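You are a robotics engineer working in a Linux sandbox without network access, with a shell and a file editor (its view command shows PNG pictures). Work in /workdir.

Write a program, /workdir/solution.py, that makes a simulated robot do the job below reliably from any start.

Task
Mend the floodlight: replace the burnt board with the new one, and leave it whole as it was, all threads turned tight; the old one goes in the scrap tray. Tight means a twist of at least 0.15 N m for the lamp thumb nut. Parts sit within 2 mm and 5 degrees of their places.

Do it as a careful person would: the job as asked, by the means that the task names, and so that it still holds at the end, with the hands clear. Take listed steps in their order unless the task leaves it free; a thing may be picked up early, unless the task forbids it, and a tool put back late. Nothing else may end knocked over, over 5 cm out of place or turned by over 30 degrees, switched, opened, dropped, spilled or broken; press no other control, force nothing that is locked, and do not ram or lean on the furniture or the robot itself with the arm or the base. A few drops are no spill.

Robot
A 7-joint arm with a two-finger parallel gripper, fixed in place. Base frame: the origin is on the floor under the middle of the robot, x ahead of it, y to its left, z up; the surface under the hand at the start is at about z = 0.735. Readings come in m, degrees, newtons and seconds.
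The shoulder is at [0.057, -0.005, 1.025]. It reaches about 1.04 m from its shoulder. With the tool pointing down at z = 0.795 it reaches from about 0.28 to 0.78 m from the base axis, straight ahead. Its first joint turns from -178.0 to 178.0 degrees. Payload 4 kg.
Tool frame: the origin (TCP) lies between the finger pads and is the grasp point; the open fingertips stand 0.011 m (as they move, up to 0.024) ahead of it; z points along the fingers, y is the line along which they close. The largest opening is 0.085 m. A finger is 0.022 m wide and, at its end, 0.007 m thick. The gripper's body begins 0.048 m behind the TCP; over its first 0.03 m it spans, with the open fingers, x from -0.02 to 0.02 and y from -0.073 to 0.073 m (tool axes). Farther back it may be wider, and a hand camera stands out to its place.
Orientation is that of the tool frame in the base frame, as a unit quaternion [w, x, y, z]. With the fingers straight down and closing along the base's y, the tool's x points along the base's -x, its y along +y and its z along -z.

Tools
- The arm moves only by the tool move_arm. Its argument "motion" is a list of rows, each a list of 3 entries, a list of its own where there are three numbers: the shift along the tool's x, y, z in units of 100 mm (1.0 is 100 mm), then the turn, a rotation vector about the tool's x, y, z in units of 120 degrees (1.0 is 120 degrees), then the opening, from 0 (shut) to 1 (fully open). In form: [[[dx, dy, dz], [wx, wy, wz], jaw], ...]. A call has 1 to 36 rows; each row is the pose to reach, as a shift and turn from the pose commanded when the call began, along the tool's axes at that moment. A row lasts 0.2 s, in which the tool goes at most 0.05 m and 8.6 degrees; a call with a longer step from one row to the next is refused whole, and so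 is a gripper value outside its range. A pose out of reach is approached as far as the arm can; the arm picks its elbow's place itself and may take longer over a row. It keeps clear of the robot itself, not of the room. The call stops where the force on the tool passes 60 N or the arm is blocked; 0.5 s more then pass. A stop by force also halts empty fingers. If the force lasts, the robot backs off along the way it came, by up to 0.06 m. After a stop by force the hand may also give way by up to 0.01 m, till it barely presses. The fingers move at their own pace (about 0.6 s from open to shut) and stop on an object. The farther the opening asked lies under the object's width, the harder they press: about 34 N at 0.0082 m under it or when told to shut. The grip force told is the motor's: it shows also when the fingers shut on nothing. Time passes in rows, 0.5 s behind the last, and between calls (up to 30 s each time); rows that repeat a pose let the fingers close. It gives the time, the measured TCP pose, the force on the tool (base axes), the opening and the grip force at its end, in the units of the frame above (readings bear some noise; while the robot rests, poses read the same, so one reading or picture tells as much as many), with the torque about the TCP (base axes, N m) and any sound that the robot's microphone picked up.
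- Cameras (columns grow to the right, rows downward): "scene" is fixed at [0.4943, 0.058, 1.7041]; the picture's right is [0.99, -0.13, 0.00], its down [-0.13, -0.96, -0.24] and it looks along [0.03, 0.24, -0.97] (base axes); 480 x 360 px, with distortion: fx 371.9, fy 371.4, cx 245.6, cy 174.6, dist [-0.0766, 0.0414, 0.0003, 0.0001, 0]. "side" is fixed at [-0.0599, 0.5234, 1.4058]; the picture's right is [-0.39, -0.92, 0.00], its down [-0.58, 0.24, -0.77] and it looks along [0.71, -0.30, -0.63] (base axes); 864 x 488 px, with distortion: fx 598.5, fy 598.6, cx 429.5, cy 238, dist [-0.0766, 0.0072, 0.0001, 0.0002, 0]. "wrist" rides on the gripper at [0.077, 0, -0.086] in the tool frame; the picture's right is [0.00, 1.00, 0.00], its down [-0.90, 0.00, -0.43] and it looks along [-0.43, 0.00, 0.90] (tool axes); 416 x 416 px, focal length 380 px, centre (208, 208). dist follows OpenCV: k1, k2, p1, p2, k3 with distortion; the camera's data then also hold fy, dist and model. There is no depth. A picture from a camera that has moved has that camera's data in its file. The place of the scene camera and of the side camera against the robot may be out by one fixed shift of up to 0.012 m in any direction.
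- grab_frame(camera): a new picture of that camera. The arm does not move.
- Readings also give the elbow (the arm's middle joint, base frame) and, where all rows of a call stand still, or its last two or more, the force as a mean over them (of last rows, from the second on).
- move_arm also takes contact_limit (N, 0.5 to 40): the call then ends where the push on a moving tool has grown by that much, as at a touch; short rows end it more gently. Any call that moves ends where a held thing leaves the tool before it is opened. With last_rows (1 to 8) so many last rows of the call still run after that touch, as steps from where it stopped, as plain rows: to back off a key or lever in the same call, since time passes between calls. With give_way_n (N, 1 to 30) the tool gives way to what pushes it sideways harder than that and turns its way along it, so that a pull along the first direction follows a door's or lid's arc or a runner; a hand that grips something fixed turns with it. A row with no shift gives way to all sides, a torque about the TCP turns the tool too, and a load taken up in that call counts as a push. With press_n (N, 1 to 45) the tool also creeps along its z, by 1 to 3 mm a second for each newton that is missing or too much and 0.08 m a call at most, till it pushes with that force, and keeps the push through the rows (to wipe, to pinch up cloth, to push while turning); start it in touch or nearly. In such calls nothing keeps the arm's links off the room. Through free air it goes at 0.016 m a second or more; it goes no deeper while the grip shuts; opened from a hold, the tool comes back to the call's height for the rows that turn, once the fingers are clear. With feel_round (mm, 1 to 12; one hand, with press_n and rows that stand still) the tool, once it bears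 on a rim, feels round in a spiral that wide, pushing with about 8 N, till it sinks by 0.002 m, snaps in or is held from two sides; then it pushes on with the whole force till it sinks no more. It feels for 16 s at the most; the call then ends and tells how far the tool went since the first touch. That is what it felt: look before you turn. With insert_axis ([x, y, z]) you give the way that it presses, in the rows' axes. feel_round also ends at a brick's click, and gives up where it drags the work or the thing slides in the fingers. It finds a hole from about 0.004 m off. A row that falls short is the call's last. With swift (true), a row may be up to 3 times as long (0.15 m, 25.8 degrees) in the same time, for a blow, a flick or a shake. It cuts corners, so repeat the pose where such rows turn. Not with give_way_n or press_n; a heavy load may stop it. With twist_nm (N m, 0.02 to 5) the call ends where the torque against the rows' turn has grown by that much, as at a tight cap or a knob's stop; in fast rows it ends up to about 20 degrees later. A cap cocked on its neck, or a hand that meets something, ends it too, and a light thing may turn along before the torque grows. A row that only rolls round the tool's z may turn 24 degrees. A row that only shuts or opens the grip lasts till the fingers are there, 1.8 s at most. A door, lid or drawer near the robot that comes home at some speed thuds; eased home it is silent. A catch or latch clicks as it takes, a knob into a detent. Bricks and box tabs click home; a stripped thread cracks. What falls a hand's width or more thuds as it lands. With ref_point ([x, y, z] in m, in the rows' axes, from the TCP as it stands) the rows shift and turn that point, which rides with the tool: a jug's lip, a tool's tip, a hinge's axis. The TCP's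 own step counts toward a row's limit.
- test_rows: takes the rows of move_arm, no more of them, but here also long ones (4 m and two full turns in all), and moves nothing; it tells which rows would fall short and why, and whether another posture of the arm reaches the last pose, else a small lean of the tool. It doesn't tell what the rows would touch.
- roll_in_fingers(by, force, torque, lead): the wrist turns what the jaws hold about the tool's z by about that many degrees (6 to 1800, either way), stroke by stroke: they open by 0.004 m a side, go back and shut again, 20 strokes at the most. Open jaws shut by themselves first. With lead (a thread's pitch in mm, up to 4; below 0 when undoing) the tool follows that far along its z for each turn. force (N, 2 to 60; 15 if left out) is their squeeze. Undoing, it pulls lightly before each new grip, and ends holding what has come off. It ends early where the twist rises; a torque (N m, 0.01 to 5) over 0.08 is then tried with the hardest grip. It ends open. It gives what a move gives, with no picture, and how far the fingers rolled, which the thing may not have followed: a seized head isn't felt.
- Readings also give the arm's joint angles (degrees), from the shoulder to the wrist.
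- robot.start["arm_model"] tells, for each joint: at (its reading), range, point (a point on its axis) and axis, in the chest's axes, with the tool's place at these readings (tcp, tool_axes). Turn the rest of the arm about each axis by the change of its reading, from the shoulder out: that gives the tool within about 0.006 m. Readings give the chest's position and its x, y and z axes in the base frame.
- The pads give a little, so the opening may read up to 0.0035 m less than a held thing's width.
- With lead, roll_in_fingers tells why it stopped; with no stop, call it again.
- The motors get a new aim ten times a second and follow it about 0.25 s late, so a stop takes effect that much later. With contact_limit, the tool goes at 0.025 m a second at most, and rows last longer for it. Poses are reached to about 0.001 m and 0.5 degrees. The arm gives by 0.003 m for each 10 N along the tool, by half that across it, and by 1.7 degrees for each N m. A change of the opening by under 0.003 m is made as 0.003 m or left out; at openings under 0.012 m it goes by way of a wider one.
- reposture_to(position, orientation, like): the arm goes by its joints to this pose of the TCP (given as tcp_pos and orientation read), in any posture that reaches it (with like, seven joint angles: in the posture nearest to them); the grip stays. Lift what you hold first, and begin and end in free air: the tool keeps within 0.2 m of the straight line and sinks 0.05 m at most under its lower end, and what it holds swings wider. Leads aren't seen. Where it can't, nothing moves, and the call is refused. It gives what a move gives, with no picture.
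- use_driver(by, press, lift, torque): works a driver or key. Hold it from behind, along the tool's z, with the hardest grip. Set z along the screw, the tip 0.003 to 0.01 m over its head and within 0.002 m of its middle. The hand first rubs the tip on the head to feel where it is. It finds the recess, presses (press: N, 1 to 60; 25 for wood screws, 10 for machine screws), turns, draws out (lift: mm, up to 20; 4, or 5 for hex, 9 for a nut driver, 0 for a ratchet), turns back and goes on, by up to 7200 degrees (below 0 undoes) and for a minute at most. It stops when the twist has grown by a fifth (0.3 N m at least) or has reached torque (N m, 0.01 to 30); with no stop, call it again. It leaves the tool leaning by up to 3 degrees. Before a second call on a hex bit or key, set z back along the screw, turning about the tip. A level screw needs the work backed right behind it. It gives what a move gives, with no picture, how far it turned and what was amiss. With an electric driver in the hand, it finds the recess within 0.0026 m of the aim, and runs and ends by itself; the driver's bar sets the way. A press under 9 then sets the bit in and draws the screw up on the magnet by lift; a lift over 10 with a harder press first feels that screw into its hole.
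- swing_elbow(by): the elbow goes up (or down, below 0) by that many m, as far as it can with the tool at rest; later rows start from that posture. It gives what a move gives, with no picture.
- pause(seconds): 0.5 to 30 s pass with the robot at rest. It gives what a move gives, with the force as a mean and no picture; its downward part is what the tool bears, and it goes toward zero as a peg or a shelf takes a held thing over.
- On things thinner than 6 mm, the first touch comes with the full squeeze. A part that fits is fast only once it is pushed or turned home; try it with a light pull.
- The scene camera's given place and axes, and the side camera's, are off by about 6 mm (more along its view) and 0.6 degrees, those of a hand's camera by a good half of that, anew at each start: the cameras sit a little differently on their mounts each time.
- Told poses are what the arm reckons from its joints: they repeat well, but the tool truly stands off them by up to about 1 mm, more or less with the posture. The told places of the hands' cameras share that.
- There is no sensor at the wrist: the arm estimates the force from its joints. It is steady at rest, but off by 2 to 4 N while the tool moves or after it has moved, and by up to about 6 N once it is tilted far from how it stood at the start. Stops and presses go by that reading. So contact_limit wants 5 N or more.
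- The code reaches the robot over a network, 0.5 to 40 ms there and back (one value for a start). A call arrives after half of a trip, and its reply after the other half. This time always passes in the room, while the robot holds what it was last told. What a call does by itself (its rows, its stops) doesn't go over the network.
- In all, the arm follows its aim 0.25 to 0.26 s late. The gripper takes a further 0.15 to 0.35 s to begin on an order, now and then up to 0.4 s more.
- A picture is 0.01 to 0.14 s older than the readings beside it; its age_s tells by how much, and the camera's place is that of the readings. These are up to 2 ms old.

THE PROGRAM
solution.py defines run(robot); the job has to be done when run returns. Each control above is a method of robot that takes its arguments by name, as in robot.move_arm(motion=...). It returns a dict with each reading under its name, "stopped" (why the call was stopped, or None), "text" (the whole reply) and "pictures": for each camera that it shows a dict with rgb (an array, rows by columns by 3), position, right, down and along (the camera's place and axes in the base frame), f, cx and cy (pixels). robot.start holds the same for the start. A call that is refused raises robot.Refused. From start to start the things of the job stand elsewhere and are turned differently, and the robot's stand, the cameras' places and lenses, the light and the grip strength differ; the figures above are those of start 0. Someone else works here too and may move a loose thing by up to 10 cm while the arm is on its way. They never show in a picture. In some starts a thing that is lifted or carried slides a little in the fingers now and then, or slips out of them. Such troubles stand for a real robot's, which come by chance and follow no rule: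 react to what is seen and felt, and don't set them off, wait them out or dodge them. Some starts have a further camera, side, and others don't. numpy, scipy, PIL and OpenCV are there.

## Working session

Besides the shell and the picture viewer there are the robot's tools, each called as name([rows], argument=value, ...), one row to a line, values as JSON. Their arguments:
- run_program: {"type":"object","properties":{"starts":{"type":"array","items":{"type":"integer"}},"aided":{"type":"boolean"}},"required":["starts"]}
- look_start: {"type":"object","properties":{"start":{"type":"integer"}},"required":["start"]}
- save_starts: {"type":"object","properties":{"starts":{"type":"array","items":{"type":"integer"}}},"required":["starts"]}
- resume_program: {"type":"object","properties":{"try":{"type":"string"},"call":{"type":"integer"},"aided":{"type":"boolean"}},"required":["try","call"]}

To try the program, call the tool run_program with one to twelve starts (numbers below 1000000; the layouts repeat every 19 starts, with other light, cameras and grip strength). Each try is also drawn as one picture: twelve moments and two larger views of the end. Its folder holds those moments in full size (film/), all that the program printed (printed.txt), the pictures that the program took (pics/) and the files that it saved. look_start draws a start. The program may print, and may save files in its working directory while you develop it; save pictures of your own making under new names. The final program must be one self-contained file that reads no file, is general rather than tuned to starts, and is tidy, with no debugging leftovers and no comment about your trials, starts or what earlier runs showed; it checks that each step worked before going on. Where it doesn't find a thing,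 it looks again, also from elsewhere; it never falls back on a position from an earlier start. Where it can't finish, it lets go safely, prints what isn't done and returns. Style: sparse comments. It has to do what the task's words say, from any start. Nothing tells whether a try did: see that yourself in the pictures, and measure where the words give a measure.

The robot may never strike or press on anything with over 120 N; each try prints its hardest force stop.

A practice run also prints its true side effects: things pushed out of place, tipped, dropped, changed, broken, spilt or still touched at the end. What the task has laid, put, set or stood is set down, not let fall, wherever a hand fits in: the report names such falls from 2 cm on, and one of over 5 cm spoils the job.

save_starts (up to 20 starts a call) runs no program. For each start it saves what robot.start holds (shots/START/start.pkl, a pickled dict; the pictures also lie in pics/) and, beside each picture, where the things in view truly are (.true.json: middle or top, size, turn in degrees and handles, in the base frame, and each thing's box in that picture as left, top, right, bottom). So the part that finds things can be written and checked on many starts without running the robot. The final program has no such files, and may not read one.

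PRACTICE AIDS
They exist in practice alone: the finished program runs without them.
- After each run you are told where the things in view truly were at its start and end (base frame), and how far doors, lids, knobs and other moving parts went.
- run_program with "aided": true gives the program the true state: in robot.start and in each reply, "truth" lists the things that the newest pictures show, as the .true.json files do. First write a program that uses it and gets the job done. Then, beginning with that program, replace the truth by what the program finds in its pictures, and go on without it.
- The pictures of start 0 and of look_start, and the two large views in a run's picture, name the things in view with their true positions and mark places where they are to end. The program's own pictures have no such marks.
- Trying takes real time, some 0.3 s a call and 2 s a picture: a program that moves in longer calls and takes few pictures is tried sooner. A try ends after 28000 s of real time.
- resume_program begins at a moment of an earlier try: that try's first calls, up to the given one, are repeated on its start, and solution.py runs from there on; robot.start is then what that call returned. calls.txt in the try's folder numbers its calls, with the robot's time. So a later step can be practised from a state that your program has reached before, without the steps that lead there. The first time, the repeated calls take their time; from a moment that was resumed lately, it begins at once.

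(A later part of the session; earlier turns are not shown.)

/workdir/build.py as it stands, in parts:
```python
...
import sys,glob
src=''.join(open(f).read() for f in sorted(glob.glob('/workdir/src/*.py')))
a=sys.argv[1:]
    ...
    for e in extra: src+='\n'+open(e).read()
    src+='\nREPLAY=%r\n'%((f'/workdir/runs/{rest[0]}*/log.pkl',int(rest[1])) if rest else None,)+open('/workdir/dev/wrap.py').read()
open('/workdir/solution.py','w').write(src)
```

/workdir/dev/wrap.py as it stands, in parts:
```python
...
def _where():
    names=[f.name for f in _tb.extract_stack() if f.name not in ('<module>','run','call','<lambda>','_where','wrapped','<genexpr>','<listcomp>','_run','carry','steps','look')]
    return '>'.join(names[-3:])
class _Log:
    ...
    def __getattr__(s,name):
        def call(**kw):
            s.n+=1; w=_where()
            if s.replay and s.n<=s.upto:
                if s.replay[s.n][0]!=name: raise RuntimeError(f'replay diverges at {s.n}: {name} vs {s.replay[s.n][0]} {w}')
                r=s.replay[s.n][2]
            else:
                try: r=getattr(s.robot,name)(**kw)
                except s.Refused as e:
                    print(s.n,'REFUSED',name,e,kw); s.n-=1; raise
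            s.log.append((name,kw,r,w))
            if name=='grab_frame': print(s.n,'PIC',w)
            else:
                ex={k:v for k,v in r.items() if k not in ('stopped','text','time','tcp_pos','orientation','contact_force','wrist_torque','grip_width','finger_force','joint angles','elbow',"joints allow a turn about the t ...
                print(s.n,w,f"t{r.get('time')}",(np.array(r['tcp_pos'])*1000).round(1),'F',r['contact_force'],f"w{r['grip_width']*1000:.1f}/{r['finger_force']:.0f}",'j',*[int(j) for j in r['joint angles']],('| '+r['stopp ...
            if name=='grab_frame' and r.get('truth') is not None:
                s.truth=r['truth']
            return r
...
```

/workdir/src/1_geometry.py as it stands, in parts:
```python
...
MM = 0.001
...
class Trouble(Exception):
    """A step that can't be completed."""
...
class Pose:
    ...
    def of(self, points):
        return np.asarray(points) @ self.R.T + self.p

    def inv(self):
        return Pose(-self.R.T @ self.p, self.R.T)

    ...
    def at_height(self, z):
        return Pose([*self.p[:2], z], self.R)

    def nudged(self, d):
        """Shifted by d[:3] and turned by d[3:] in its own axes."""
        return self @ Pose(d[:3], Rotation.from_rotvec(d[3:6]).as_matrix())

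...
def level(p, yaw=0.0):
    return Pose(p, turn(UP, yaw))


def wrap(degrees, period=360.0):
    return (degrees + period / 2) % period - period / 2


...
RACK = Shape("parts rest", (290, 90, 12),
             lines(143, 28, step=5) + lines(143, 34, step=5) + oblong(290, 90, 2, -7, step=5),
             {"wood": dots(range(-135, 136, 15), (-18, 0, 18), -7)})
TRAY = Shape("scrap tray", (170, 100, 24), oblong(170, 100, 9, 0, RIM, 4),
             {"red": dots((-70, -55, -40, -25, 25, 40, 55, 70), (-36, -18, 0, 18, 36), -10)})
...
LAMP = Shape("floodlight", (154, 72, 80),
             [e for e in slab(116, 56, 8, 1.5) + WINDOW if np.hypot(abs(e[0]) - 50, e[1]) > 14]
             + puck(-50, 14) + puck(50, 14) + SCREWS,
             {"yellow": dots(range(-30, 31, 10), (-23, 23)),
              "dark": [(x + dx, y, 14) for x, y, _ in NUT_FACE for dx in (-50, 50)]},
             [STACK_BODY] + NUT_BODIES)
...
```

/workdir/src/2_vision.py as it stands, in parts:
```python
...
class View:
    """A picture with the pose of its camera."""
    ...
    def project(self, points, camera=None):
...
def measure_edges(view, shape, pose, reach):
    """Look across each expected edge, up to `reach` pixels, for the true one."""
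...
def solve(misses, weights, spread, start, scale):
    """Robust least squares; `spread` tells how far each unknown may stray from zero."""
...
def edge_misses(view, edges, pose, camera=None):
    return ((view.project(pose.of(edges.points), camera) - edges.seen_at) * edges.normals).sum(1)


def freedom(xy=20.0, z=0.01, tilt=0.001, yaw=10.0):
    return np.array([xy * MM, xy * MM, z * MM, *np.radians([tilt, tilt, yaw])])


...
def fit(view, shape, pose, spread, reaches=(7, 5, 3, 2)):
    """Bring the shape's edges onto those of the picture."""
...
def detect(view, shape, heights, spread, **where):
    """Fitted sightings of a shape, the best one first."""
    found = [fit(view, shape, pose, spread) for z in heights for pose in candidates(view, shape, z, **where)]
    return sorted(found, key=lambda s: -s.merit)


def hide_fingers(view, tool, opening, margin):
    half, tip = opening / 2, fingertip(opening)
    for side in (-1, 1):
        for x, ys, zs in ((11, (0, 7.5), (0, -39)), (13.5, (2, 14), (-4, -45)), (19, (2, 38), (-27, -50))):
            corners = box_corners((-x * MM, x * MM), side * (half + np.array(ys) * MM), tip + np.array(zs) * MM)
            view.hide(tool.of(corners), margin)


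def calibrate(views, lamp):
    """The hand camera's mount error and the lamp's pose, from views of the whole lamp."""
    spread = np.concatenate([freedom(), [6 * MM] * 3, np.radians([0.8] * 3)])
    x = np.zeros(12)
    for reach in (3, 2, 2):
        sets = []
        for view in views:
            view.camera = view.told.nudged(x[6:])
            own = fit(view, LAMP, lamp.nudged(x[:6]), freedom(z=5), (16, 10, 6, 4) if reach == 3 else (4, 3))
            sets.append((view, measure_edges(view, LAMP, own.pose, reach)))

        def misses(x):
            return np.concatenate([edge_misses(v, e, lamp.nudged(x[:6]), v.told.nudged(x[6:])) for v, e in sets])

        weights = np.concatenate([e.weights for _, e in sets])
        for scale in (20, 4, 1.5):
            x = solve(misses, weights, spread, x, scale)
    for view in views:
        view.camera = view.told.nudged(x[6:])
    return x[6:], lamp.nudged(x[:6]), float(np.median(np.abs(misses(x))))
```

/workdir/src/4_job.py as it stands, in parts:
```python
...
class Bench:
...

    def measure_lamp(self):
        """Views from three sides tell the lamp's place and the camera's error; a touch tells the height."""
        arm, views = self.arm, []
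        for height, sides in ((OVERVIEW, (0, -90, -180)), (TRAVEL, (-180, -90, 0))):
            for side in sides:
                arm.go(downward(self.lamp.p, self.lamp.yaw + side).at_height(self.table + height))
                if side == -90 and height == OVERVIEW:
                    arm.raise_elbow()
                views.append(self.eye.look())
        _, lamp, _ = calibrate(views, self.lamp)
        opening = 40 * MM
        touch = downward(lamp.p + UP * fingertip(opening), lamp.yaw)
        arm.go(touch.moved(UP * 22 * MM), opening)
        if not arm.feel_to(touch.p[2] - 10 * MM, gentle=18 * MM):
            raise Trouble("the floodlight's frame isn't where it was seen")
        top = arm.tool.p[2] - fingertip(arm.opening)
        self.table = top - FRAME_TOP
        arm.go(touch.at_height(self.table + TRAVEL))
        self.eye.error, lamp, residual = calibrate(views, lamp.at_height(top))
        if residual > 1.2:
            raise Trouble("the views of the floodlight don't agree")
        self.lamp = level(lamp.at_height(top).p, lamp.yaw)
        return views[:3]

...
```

```bash
cd /workdir; sed -i "s/'<module>','run',/'<module>','_run_code','_run_module_as_main','main','run',/" dev/wrap.py
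cat > vt.py <<'E'
import pickle,glob,sys,time
exec(''.join(open(f).read() for f in sorted(glob.glob('/workdir/src/*.py'))))
np.set_printoptions(suppress=True,linewidth=160)
def quatR(q): return Rotation.from_quat([q[1],q[2],q[3],q[0]]).as_matrix()
def load(run):
    log=pickle.load(open(glob.glob(f'runs/{run}*')[0]+'/log.pkl','rb'))
    return {r['n']:dict(r,tag=t[4:]) for t,r in log if t.startswith('pic')}
MOUNT=Pose([0.07717,0.00002,-0.08532],Rotation.from_euler('xyz',[-25.46,-0.02,89.91],degrees=True).as_matrix())
def mk(r,corr=np.zeros(6),margin=3,cast=np.array([0.972,1.012,1.016])):
    v=View(r['pictures']['wrist'],cast); v.camera=v.told.nudged(corr); v.tool=v.told@MOUNT.inv()
    hide_fingers(v,v.tool,r['state']['grip_width'],margin); return v
class Run:
    """views of a logged try of the real program"""
    def __init__(s,name):
        s.log=pickle.load(open(glob.glob(f'runs/{name}*')[0]+'/log.pkl','rb')); st=s.log[0][2]
        s.mount=Pose(st['tcp_pos'],quatR(st['orientation'])).inv()@View(st['pictures']['wrist']).told
        s.pics=[n for n,l in enumerate(s.log) if l[0]=='grab_frame' and 'wrist' in l[2]['pictures']]
        s.cast=View(s.log[s.pics[0]][2]['pictures']['wrist']).cast; s.err=None
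    def view(s,n):
        v=View(s.log[n][2]['pictures']['wrist'],s.cast); v.tool=v.told@s.mount.inv()
        if s.err is not None: v.camera=v.told.nudged(s.err)
        k=n
        while s.log[k][0]=='grab_frame': k-=1
        hide_fingers(v,v.tool,s.log[k][2]['grip_width'],10 if s.err is None else 3); return v
    def calibrate(s,z=0.815):
        s.err=None
        s.cal=[n for n in s.pics if 'measure_lamp' in s.log[n][3]]
        g=detect(s.view(s.cal[0]),LAMP,[z],freedom(z=5))[0].pose.at_height(z)
        if abs(wrap(g.yaw-135))>90: g=g@level((0,0,0),180)
        s.err,s.lamp,s.res=calibrate([s.view(n) for n in s.cal],g); return s
def draw(v,items,sc=2,txt=''):
    im=cv2.resize(np.clip(v.image*(0.6+0.4*v.clear[...,None])+(1-v.clear[...,None])*np.array([0,0,60]),0,255).astype('u1')[:,:,::-1],None,fx=sc,fy=sc,interpolation=cv2.INTER_CUBIC)
    for sh,pose in items:
        e=measure_edges(v,sh,pose,3)
        if not len(e.points): continue
        for q,o,w in zip(v.project(pose.of(e.points)),e.offsets,e.weights):
            cv2.circle(im,tuple(np.round((q+.5)*sc-.5).astype(int).tolist()),1 if sc>1 else 0,(0,255,0) if abs(o)<1.1 and w>.5 else (0,0,255),-1)
    cv2.putText(im,txt,(3,14),0,0.5,(0,255,255),1)
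    return im
def sheet(ims,nc,f='v/m.png'):
    h=max(i.shape[0] for i in ims); w=max(i.shape[1] for i in ims)
    ims=[cv2.copyMakeBorder(i,0,h-i.shape[0],0,w-i.shape[1],0) for i in ims]
    while len(ims)%nc: ims.append(ims[0]*0)
    cv2.imwrite(f,np.vstack([np.hstack(ims[i:i+nc]) for i in range(0,len(ims),nc)]))
def fs(s): return f'{(s.pose.p*1000).round(2)} yaw {s.pose.yaw:.2f} tilt {s.pose.tilt:.1f} e{s.edges:.2f} c{s.colour:.2f} v{s.share_in_view:.2f}'
E
python3 - <<'E'
s=open('/workdir/src/2_vision.py').read()
a=s.index('def calibrate'); 
s=s[:a]+'''def calibrate(views, lamp):
    """The hand camera's mount error, the lamp's pose and the misfit in pixels, from views of the whole lamp."""
    spread = np.concatenate([freedom(), [6 * MM] * 3, np.radians([0.8] * 3)])
    x, sets = np.zeros(12), []
    for view in views:
        view.camera = view.told
        for seen in detect(view, LAMP, [lamp.p[2]], freedom(z=8, tilt=0.6), near=lamp.p, radius=0.03, yaw=lamp.yaw)[:1]:
            if seen.edges > 0.6:
                sets.append((view, measure_edges(view, LAMP, seen.pose, 2)))
    if len(sets) < 4:
        raise Trouble("the floodlight doesn't show clearly enough")

    def misses(x):
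        return np.concatenate([edge_misses(v, e, lamp.nudged(x[:6]), v.told.nudged(x[6:])) for v, e in sets])

    for scales in ((100, 10, 2), (2, 1.2), (1.2,)):
        for scale in scales:
            x = solve(misses, np.concatenate([e.weights for _, e in sets]), spread, x, scale)
        for view in views:
            view.camera = view.told.nudged(x[6:])
        sets = [(view, measure_edges(view, LAMP, lamp.nudged(x[:6]), 3)) for view in views]
    return x[6:], lamp.nudged(x[:6]), float(np.median(np.abs(misses(x))))


'''
open('/workdir/src/2_vision.py','w').write(s)
E
cat > t8.py <<'E'
from vt import *
ims=[]
for s in (0,3,9,17):
    t=time.time(); R=Run(f'007_start{s}').calibrate(); print(s,(R.err[:3]*1000).round(2),np.degrees(R.err[3:]).round(2),R.lamp.p*1000,R.lamp.yaw,R.res,time.time()-t)
    print([ (lambda f:((f.pose.p-R.lamp.p)*1000).round(1).tolist()+[round(f.edges,2)])(fit(R.view(n),LAMP,R.lamp,freedom(z=5))) for n in R.cal])
    for n in R.cal[:3]+R.pics[-3:-2]:
        v=R.view(n); ims.append(draw(v,[],1.1,f'{s} {n}'))
sheet(ims,4)
E
python3 t8.py
```

```text
Traceback (most recent call last):
  File "/workdir/t8.py", line 4, in <module>
    t=time.time(); R=Run(f'007_start{s}').calibrate(); print(s,(R.err[:3]*1000).round(2),np.degrees(R.err[3:]).round(2),R.lamp.p*1000,R.lamp.yaw,R.res,time.time()-t)
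                     ~~~^^^^^^^^^^^^^^^^^
  File "/workdir/vt.py", line 15, in __init__
    s.log=pickle.load(open(glob.glob(f'runs/{name}*')[0]+'/log.pkl','rb')); st=s.log[0][2]
                      ~~~~^^^^^^^^^^^^^^^^^^^^^^^^^^^^^^^^^^^^^^^^^^^^^^^
FileNotFoundError: [Errno 2] No such file or directory: 'runs/007_start0/log.pkl'
```

View /workdir/v/m.png

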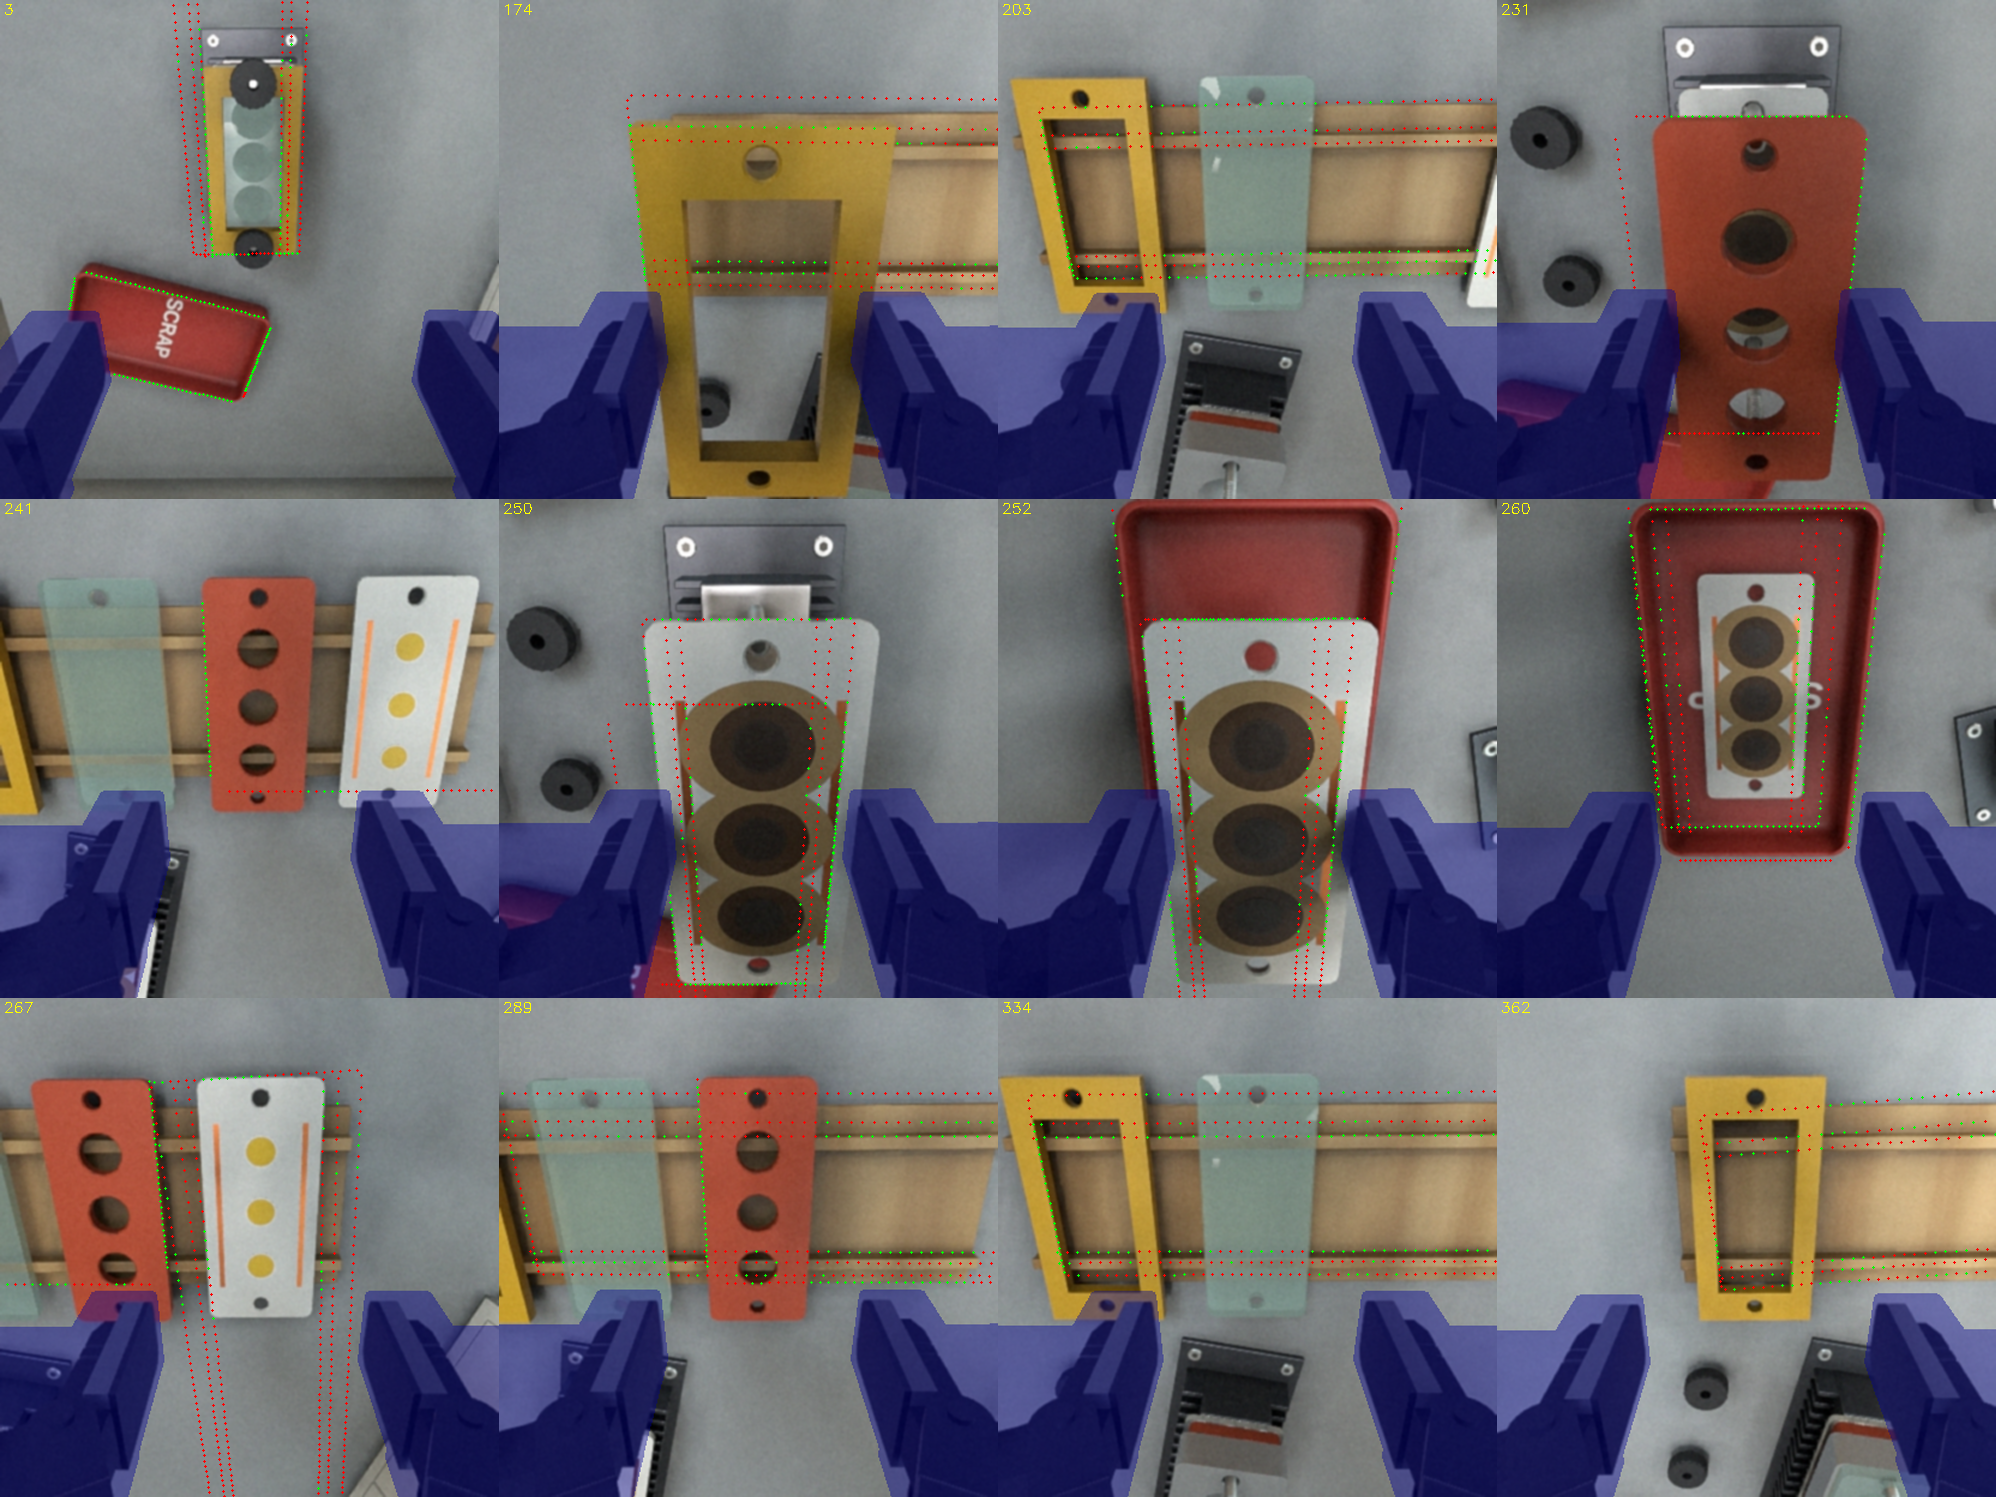

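```bash
cd /workdir; ls -la runs/007_start0 runs/007_start0/pics runs/004_start1 | head -60; tail -5 runs/007_start0/printed.txt; head -5 runs/007_start0/printed.txt; tail -12 solution.py
```

```text
runs/004_start1:
total 59912
drwxr-xr-x  4 agent agent     4096 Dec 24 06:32 .
drwxr-xr-x 11 agent agent     4096 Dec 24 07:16 ..
-rw-r--r--  1 agent agent     8241 Jan  1  1970 calls.txt
drwxr-xr-x  2 agent agent     4096 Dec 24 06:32 film
-rw-r--r--  1 agent agent  1286389 Jan  1  1970 film.png
-rw-r--r--  1 agent agent 59953337 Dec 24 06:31 log.pkl
drwxr-xr-x  2 agent agent    12288 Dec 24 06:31 pics
-rw-r--r--  1 agent agent    51308 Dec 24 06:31 printed.txt
-rw-r--r--  1 agent agent     8154 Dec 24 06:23 solution.py

runs/007_start0:
total 1128
drwxr-xr-x  4 agent agent    4096 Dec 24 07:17 .
drwxr-xr-x 11 agent agent    4096 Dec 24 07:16 ..
-rw-r--r--  1 agent agent     546 Jan  1  1970 calls.txt
drwxr-xr-x  2 agent agent    4096 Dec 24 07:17 film
-rw-r--r--  1 agent agent 1066024 Jan  1  1970 film.png
drwxr-xr-x  2 agent agent    4096 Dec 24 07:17 pics
-rw-r--r--  1 agent agent    2982 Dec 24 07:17 printed.txt
-rw-r--r--  1 agent agent   57912 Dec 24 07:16 solution.py

runs/007_start0/pics:
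total 2752
drwxr-xr-x 2 agent agent   4096 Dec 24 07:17 .
drwxr-xr-x 4 agent agent   4096 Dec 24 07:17 ..
-rw-r--r-- 1 agent agent    273 Jan  1  1970 000_scene.json
-rw-r--r-- 1 agent agent 237939 Jan  1  1970 000_scene.png
-rw-r--r-- 1 agent agent    278 Jan  1  1970 000_side.json
-rw-r--r-- 1 agent agent 537531 Jan  1  1970 000_side.png
-rw-r--r-- 1 agent agent    194 Jan  1  1970 000_wrist.json
-rw-r--r-- 1 agent agent 190752 Jan  1  1970 000_wrist.png
-rw-r--r-- 1 agent agent    199 Jan  1  1970 003_wrist.json
-rw-r--r-- 1 agent agent 179834 Jan  1  1970 003_wrist.png
-rw-r--r-- 1 agent agent    196 Jan  1  1970 005_wrist.json
-rw-r--r-- 1 agent agent 171833 Jan  1  1970 005_wrist.png
-rw-r--r-- 1 agent agent    202 Jan  1  1970 009_wrist.json
-rw-r--r-- 1 agent agent 179298 Jan  1  1970 009_wrist.png
-rw-r--r-- 1 agent agent    200 Jan  1  1970 011_wrist.json
-rw-r--r-- 1 agent agent 180927 Jan  1  1970 011_wrist.png
-rw-r--r-- 1 agent agent    200 Jan  1  1970 014_wrist.json
-rw-r--r-- 1 agent agent 175998 Jan  1  1970 014_wrist.png
-rw-r--r-- 1 agent agent    198 Jan  1  1970 016_wrist.json
-rw-r--r-- 1 agent agent 171486 Jan  1  1970 016_wrist.png
-rw-r--r-- 1 agent agent    196 Jan  1  1970 019_wrist.json
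-rw-r--r-- 1 agent agent 174342 Jan  1  1970 019_wrist.png
-rw-r--r-- 1 agent agent    199 Jan  1  1970 027_wrist.json
-rw-r--r-- 1 agent agent 179711 Jan  1  1970 027_wrist.png
-rw-r--r-- 1 agent agent    200 Jan  1  1970 029_wrist.json
-rw-r--r-- 1 agent agent 184716 Jan  1  1970 029_wrist.png
-rw-r--r-- 1 agent agent    199 Jan  1  1970 031_wrist.json
-rw-r--r-- 1 agent agent 168189 Jan  1  1970 031_wrist.png
done: survey
The floodlight is mended.
26 _run_code>withdraw>grip t44.4 [644.  156.9 984.8] F [0.2, 0.5, 0.5] w85.1/0 j 0 49 -41 51 30 88 104  
27 _run_code>withdraw>go t45.3 [644.  156.9 984.8] F [0.2, 0.6, 0.5] w85.1/0 j 0 49 -41 51 30 88 104  
28 _run_code>withdraw>go t46.3 [644.  156.9 984.7] F [0.2, 0.5, 0.5] w85.1/0 j 0 49 -41 51 30 88 104  
      detect floodlight 2.8s [555.5 259.8 810.6] y134.9 t0.0 e0.97 c0.50 v1.00 | [567.7 246.6 813.3] y134.2 t0.0 e0.66 c0.29 v1.00
      detect floodlight 1.5s [539.9 258.1 812.1] y135.4 t0.0 e0.85 c1.00 v1.00 | [527.1 267.  816. ] y134.2 t0.0 e0.52 c0.32 v0.91
      detect floodlight 5.0s [544.2 254.2 817. ] y135.3 t0.0 e0.87 c0.92 v1.00 | [552.2 247.7 814.7] y134.8 t0.0 e0.64 c0.42 v1.00
1 s>find_lamp>go t11.3 [ 509.   305.5 1117.6] F [-0.1, 0.5, 1.6] w85.1/0 j 16 39 -47 45 29 103 85  
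2 PIC _run_code>s>find_lamp
    v=_ch(self,part,*a,**k); h=part.hold
    print('      HOLD',(h.p*1000).round(2),Rotation.from_matrix(h.R@FINGERS_DOWN).as_rotvec(degrees=True).round(1)); return v
Repair.check_hold=_check_hold
_run=run
def run(robot):
    global LOG
    replay=_pickle.load(open(_glob.glob(REPLAY[0])[0],'rb')) if REPLAY else None
    LOG=_Log(robot,replay,REPLAY[1] if REPLAY else 0)
    try: _run(LOG)
    except Exception: _tb.print_exc(file=_sys.stdout)
    finally:
        if not getattr(robot,'offline',0): _pickle.dump(LOG.log,open('log.pkl','wb'))
```

```bash
cd /workdir; ls -la . | head -30; find / -name "log*.pkl" -mmin -30 2>/dev/null; cat runs/007_start0/calls.txt | head -12; cat runs/007_start0/pics/003_wrist.json; df -h /workdir | tail -1
```

```text
total 152
drwxr-xr-x  9 agent agent  4096 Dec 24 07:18 .
drwxr-xr-x 22 root  root   4096 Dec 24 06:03 ..
-rw-r--r--  1 agent agent   494 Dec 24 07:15 build.py
-rw-r--r--  1 agent agent   196 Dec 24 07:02 corr004.pkl
drwxr-xr-x  2 agent agent  4096 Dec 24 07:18 dev
-rw-r--r--  1 agent agent   913 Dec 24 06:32 lm.py
-rw-r--r--  1 agent agent   584 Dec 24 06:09 mont.py
drwxr-xr-x  2 agent agent  4096 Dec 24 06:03 pics
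drwxr-xr-x 11 agent agent  4096 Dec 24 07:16 runs
drwxr-xr-x 21 agent agent  4096 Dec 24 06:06 shots
-rw-r--r--  1 agent agent 57912 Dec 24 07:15 solution.py
drwxr-xr-x  2 agent agent  4096 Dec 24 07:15 src
drwxr-xr-x  3 agent agent  4096 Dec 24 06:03 start0
-rw-r--r--  1 agent agent   646 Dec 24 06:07 summ.py
-rw-r--r--  1 agent agent  1978 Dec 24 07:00 t1.py
-rw-r--r--  1 agent agent  1145 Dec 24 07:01 t2.py
-rw-r--r--  1 agent agent   615 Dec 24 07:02 t3.py
-rw-r--r--  1 agent agent   399 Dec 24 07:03 t4.py
-rw-r--r--  1 agent agent  1001 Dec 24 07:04 t5.py
-rw-r--r--  1 agent agent  2691 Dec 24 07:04 t6.py
-rw-r--r--  1 agent agent   675 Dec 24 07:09 t7.py
-rw-r--r--  1 agent agent   466 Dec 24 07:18 t8.py
drwxr-xr-x  2 agent agent  4096 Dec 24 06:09 v
-rw-r--r--  1 agent agent  2906 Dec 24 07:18 vt.py
/workdir/runs/006_start1/log.pkl
1 11.3 s move_arm
2 11.3 s grab_frame
3 13.5 s move_arm
4 13.6 s grab_frame
5 16.7 s move_arm
6 17.9 s swing_elbow
7 17.9 s grab_frame
8 21.0 s move_arm
9 21.0 s grab_frame
10 22.4 s move_arm
11 22.4 s grab_frame
12 25.5 s move_arm
{"position": [0.4552, 0.3605, 1.203], "right": [0.7075, 0.7067, -0.0028], "down": [0.6387, -0.6378, 0.4306], "along": [0.3026, -0.3065, -0.9026], "f": 379.8, "cx": 208.0, "cy": 208.0, "age_s": 0.028}/dev/vda        252G  1.7G   80G   2% /
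```

```bash
cd /workdir; sed -i "s/if not getattr(robot,'offline',0):/if not globals().get('OFFLINE'):/" dev/wrap.py
python3 - <<'E'
import pickle,glob,json,cv2,numpy as np
for s in (0,3,9,17):
    st=pickle.load(open(f'shots/{s}/start.pkl','rb')); log=[('start',{},st,'')]
    fs=sorted(glob.glob(f'runs/007_start{s}/pics/*wrist.png'))[1:]
    for i,f in enumerate(fs):
        d=json.load(open(f[:-3]+'json')); d['rgb']=cv2.imread(f)[:,:,::-1].copy()
        log.append(('grab_frame',{},{'pictures':{'wrist':d}},'measure_lamp' if 1<=i<=6 else 'x'))
    print(len(fs)); pickle.dump(log,open(f'runs/007_start{s}/log.pkl','wb'))
E
python3 t8.py
```

```text
10
10
10
10
0 [ 0.3   2.12 -2.99] [ 0.16  0.06 -0.02] [541.12724798 258.29480258 814.99999115] 135.42069788642144 0.26030866801739333 1.488342046737671
[[-0.1, 0.1, -0.2, 0.92], [-0.2, -0.0, -0.2, 0.88], [-0.1, 0.1, -0.6, 0.94], [0.1, -0.1, 0.3, 0.94], [-0.0, -0.0, -0.1, 0.96], [0.1, -0.1, -0.1, 0.91]]
3 [-0.22  2.08  1.32] [-0.06  0.32  0.19] [540.09201653 329.64429881 815.00001012] 135.05721262973225 0.28968288749456894 1.888808012008667
[[0.0, 0.3, -0.1, 0.92], [-0.2, 0.2, 0.0, 0.93], [-0.1, 0.2, -0.1, 0.88], [-0.0, 0.0, 0.1, 0.94], [0.2, -0.1, 0.1, 0.98], [-0.0, -0.1, -0.2, 0.93]]
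9 [ 3.49  3.17 -6.07] [0.01 0.02 0.03] [540.97888362 258.40367958 814.99998897] 134.84206017228868 0.299594849348062 2.2446184158325195
[[0.0, -0.3, 0.3, 0.91], [0.0, -0.1, -0.3, 0.92], [0.0, -0.0, -0.1, 0.9], [-0.1, 0.0, -0.1, 0.91], [-0.1, 0.1, -0.2, 0.96], [-0.0, 0.0, 0.4, 0.92]]
17 [2.57 0.35 1.37] [-0.34  0.33  0.08] [541.3599273  470.03866617 815.00000636] 134.86324285113682 0.25708086788653395 1.6748769283294678
[[-0.2, -0.0, -0.2, 0.94], [0.1, -0.2, -0.3, 0.86], [-0.2, 0.1, -0.2, 0.86], [-0.0, 0.1, -0.2, 0.92], [0.1, -0.1, 0.0, 0.95], [-0.1, 0.1, 0.1, 0.92]]
```

View /workdir/v/m.png

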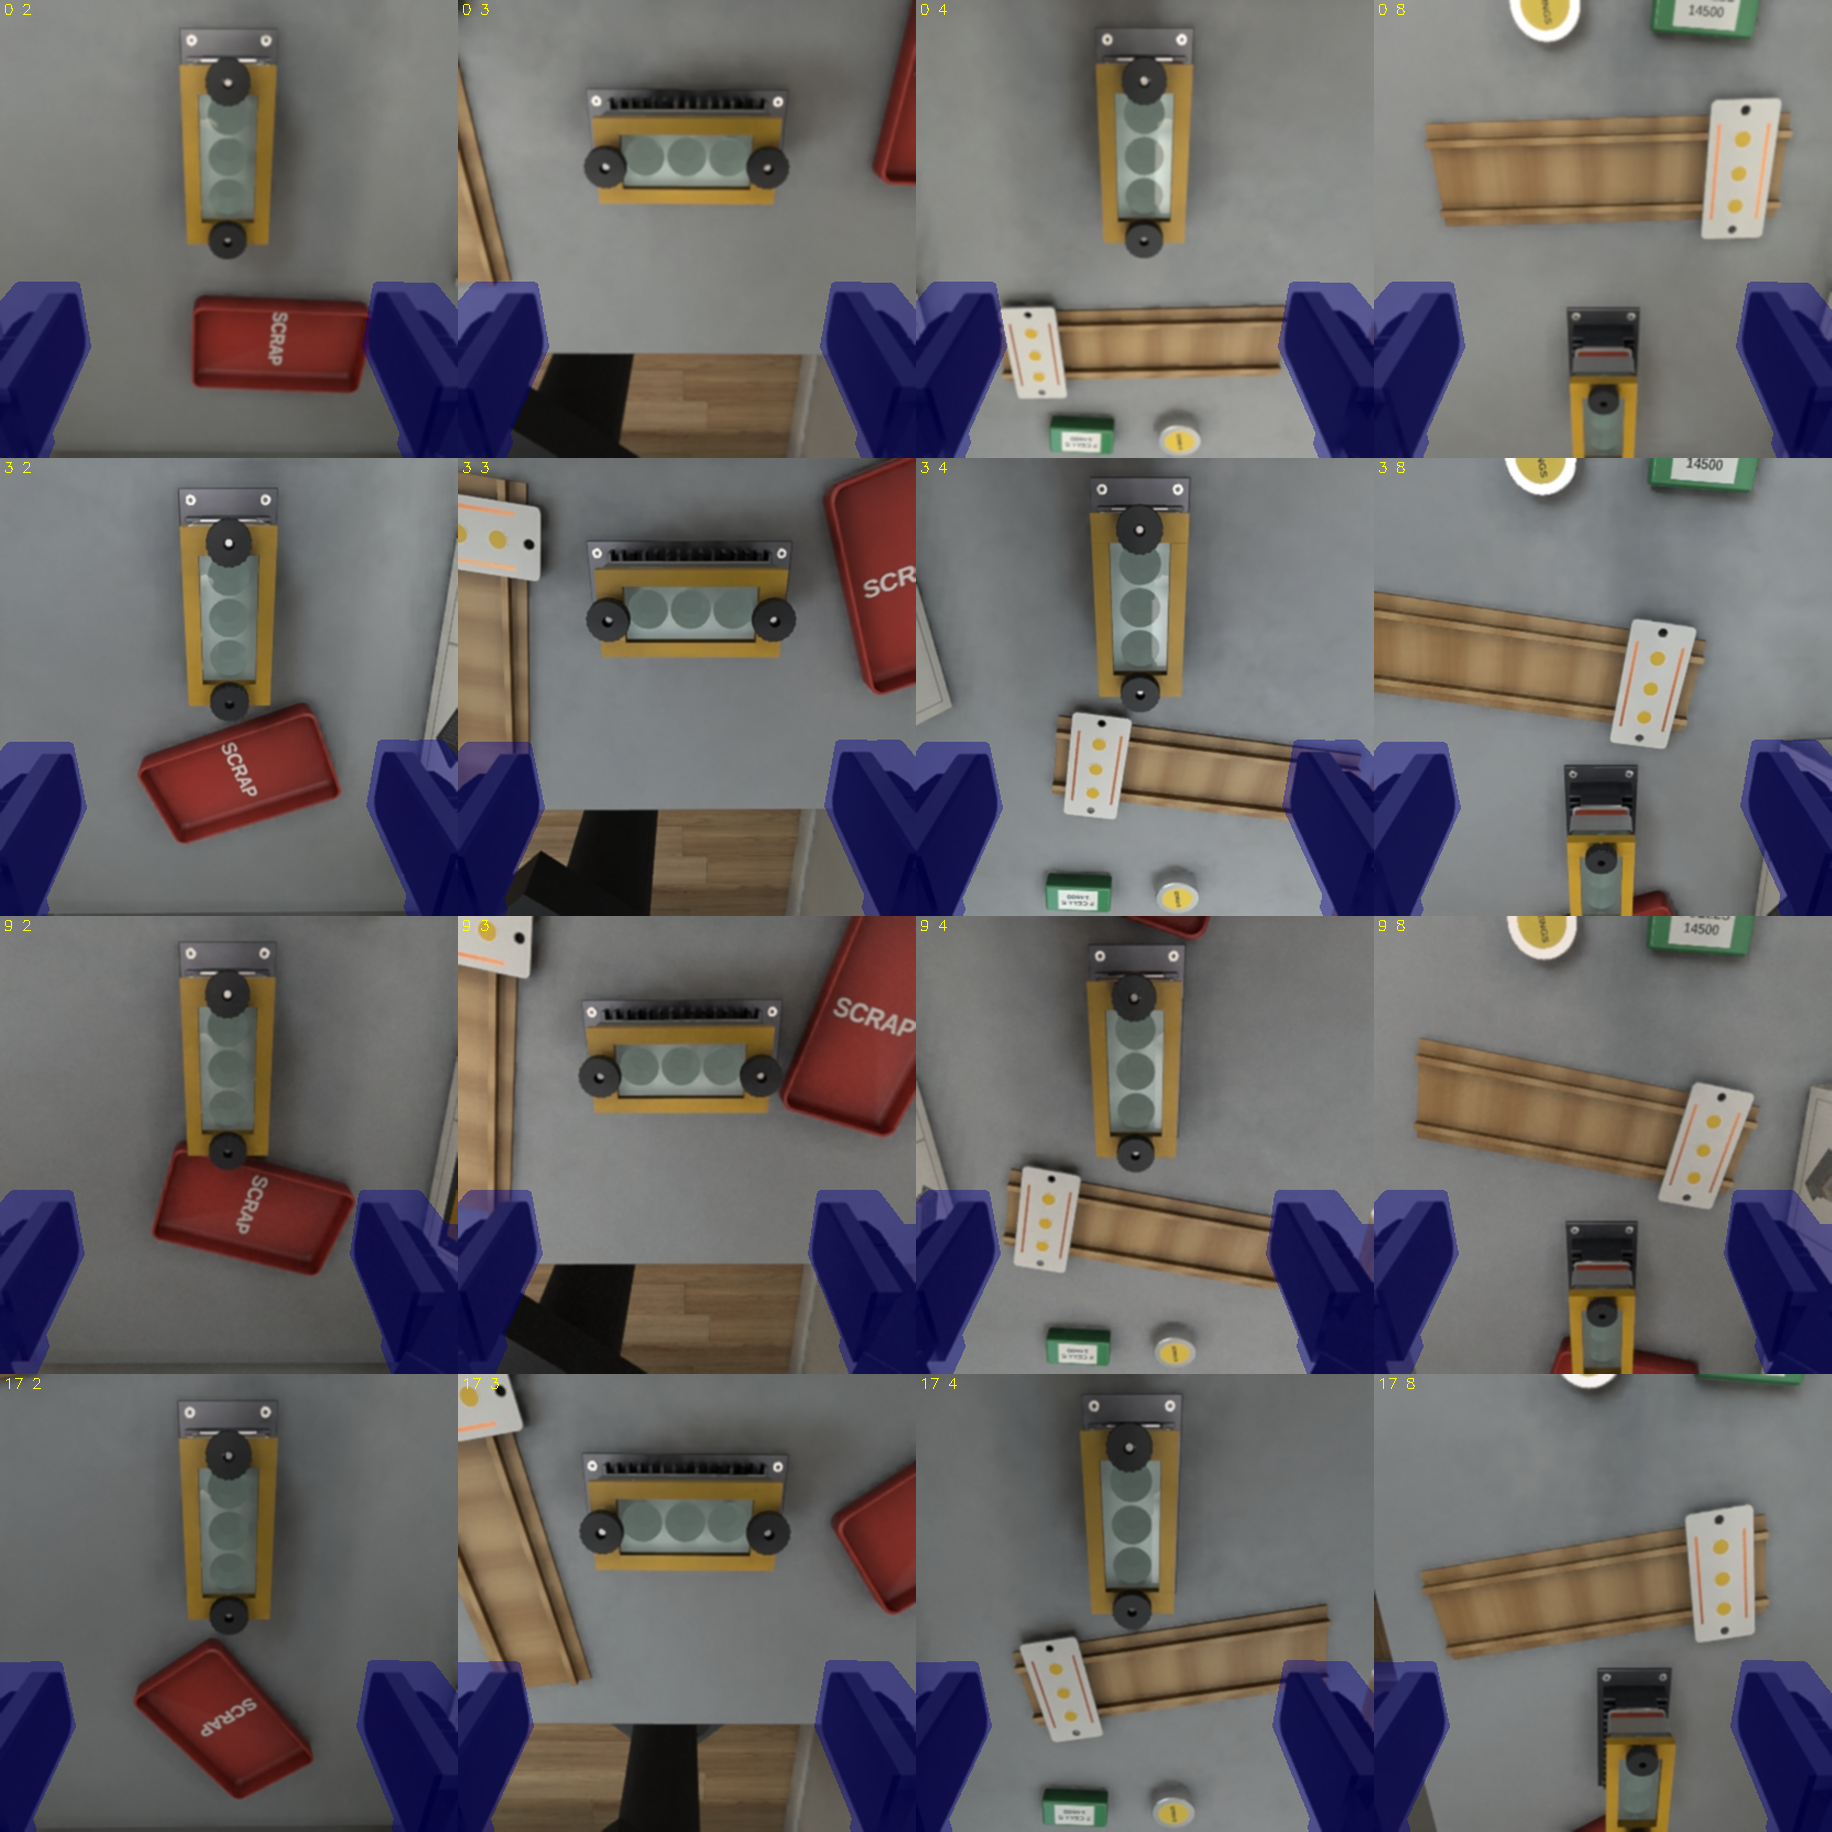

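```bash
cd /workdir; cat > t9.py <<'E'
from vt import *
from scipy.optimize import minimize
TR={0:((.391,.413,-43),(.722,.148,-47)),3:((.368,.414,-54),(.668,.216,-24)),9:((.401,.379,-57),(.663,.167,-62)),17:((.404,.557,-35),(.689,.32,-98))}
Rs={s:Run(f'007_start{s}').calibrate() for s in TR}
pickle.dump({s:(R.err,R.lamp.p,R.lamp.yaw) for s,R in Rs.items()},open('cal007.pkl','wb'))
ims=[]
for s in (0,9):
    R=Rs[s]; r,t=TR[s]
    rp=level([r[0],r[1],.747],r[2]+90); tp=level([t[0],t[1],.759],t[2]+90)
    for n,sh,p in((8,RACK,rp),(10,TRAY,tp)):
        v=R.view(n); f=fit(v,sh,p,freedom(xy=1,yaw=.5)); print(s,sh.name,fs(f))
        uv=v.project(p.p[None])[0]*3; im=draw(v,[(sh,f.pose)],3); y=int(uv[1]); ims.append(im[max(0,y-260):y+260])
sheet(ims,2)
E
python3 t9.py
```

```text
0 parts rest [390.63 414.1  747.  ] yaw 46.96 tilt 0.0 e0.64 c0.86 v1.00
0 scrap tray [721.88 149.12 759.  ] yaw 43.02 tilt 0.0 e0.99 c1.00 v1.00
9 parts rest [400.64 379.2  747.  ] yaw 32.51 tilt 0.0 e0.67 c0.81 v1.00
9 scrap tray [663.41 166.98 759.  ] yaw 27.90 tilt 0.0 e1.00 c1.00 v1.00
```

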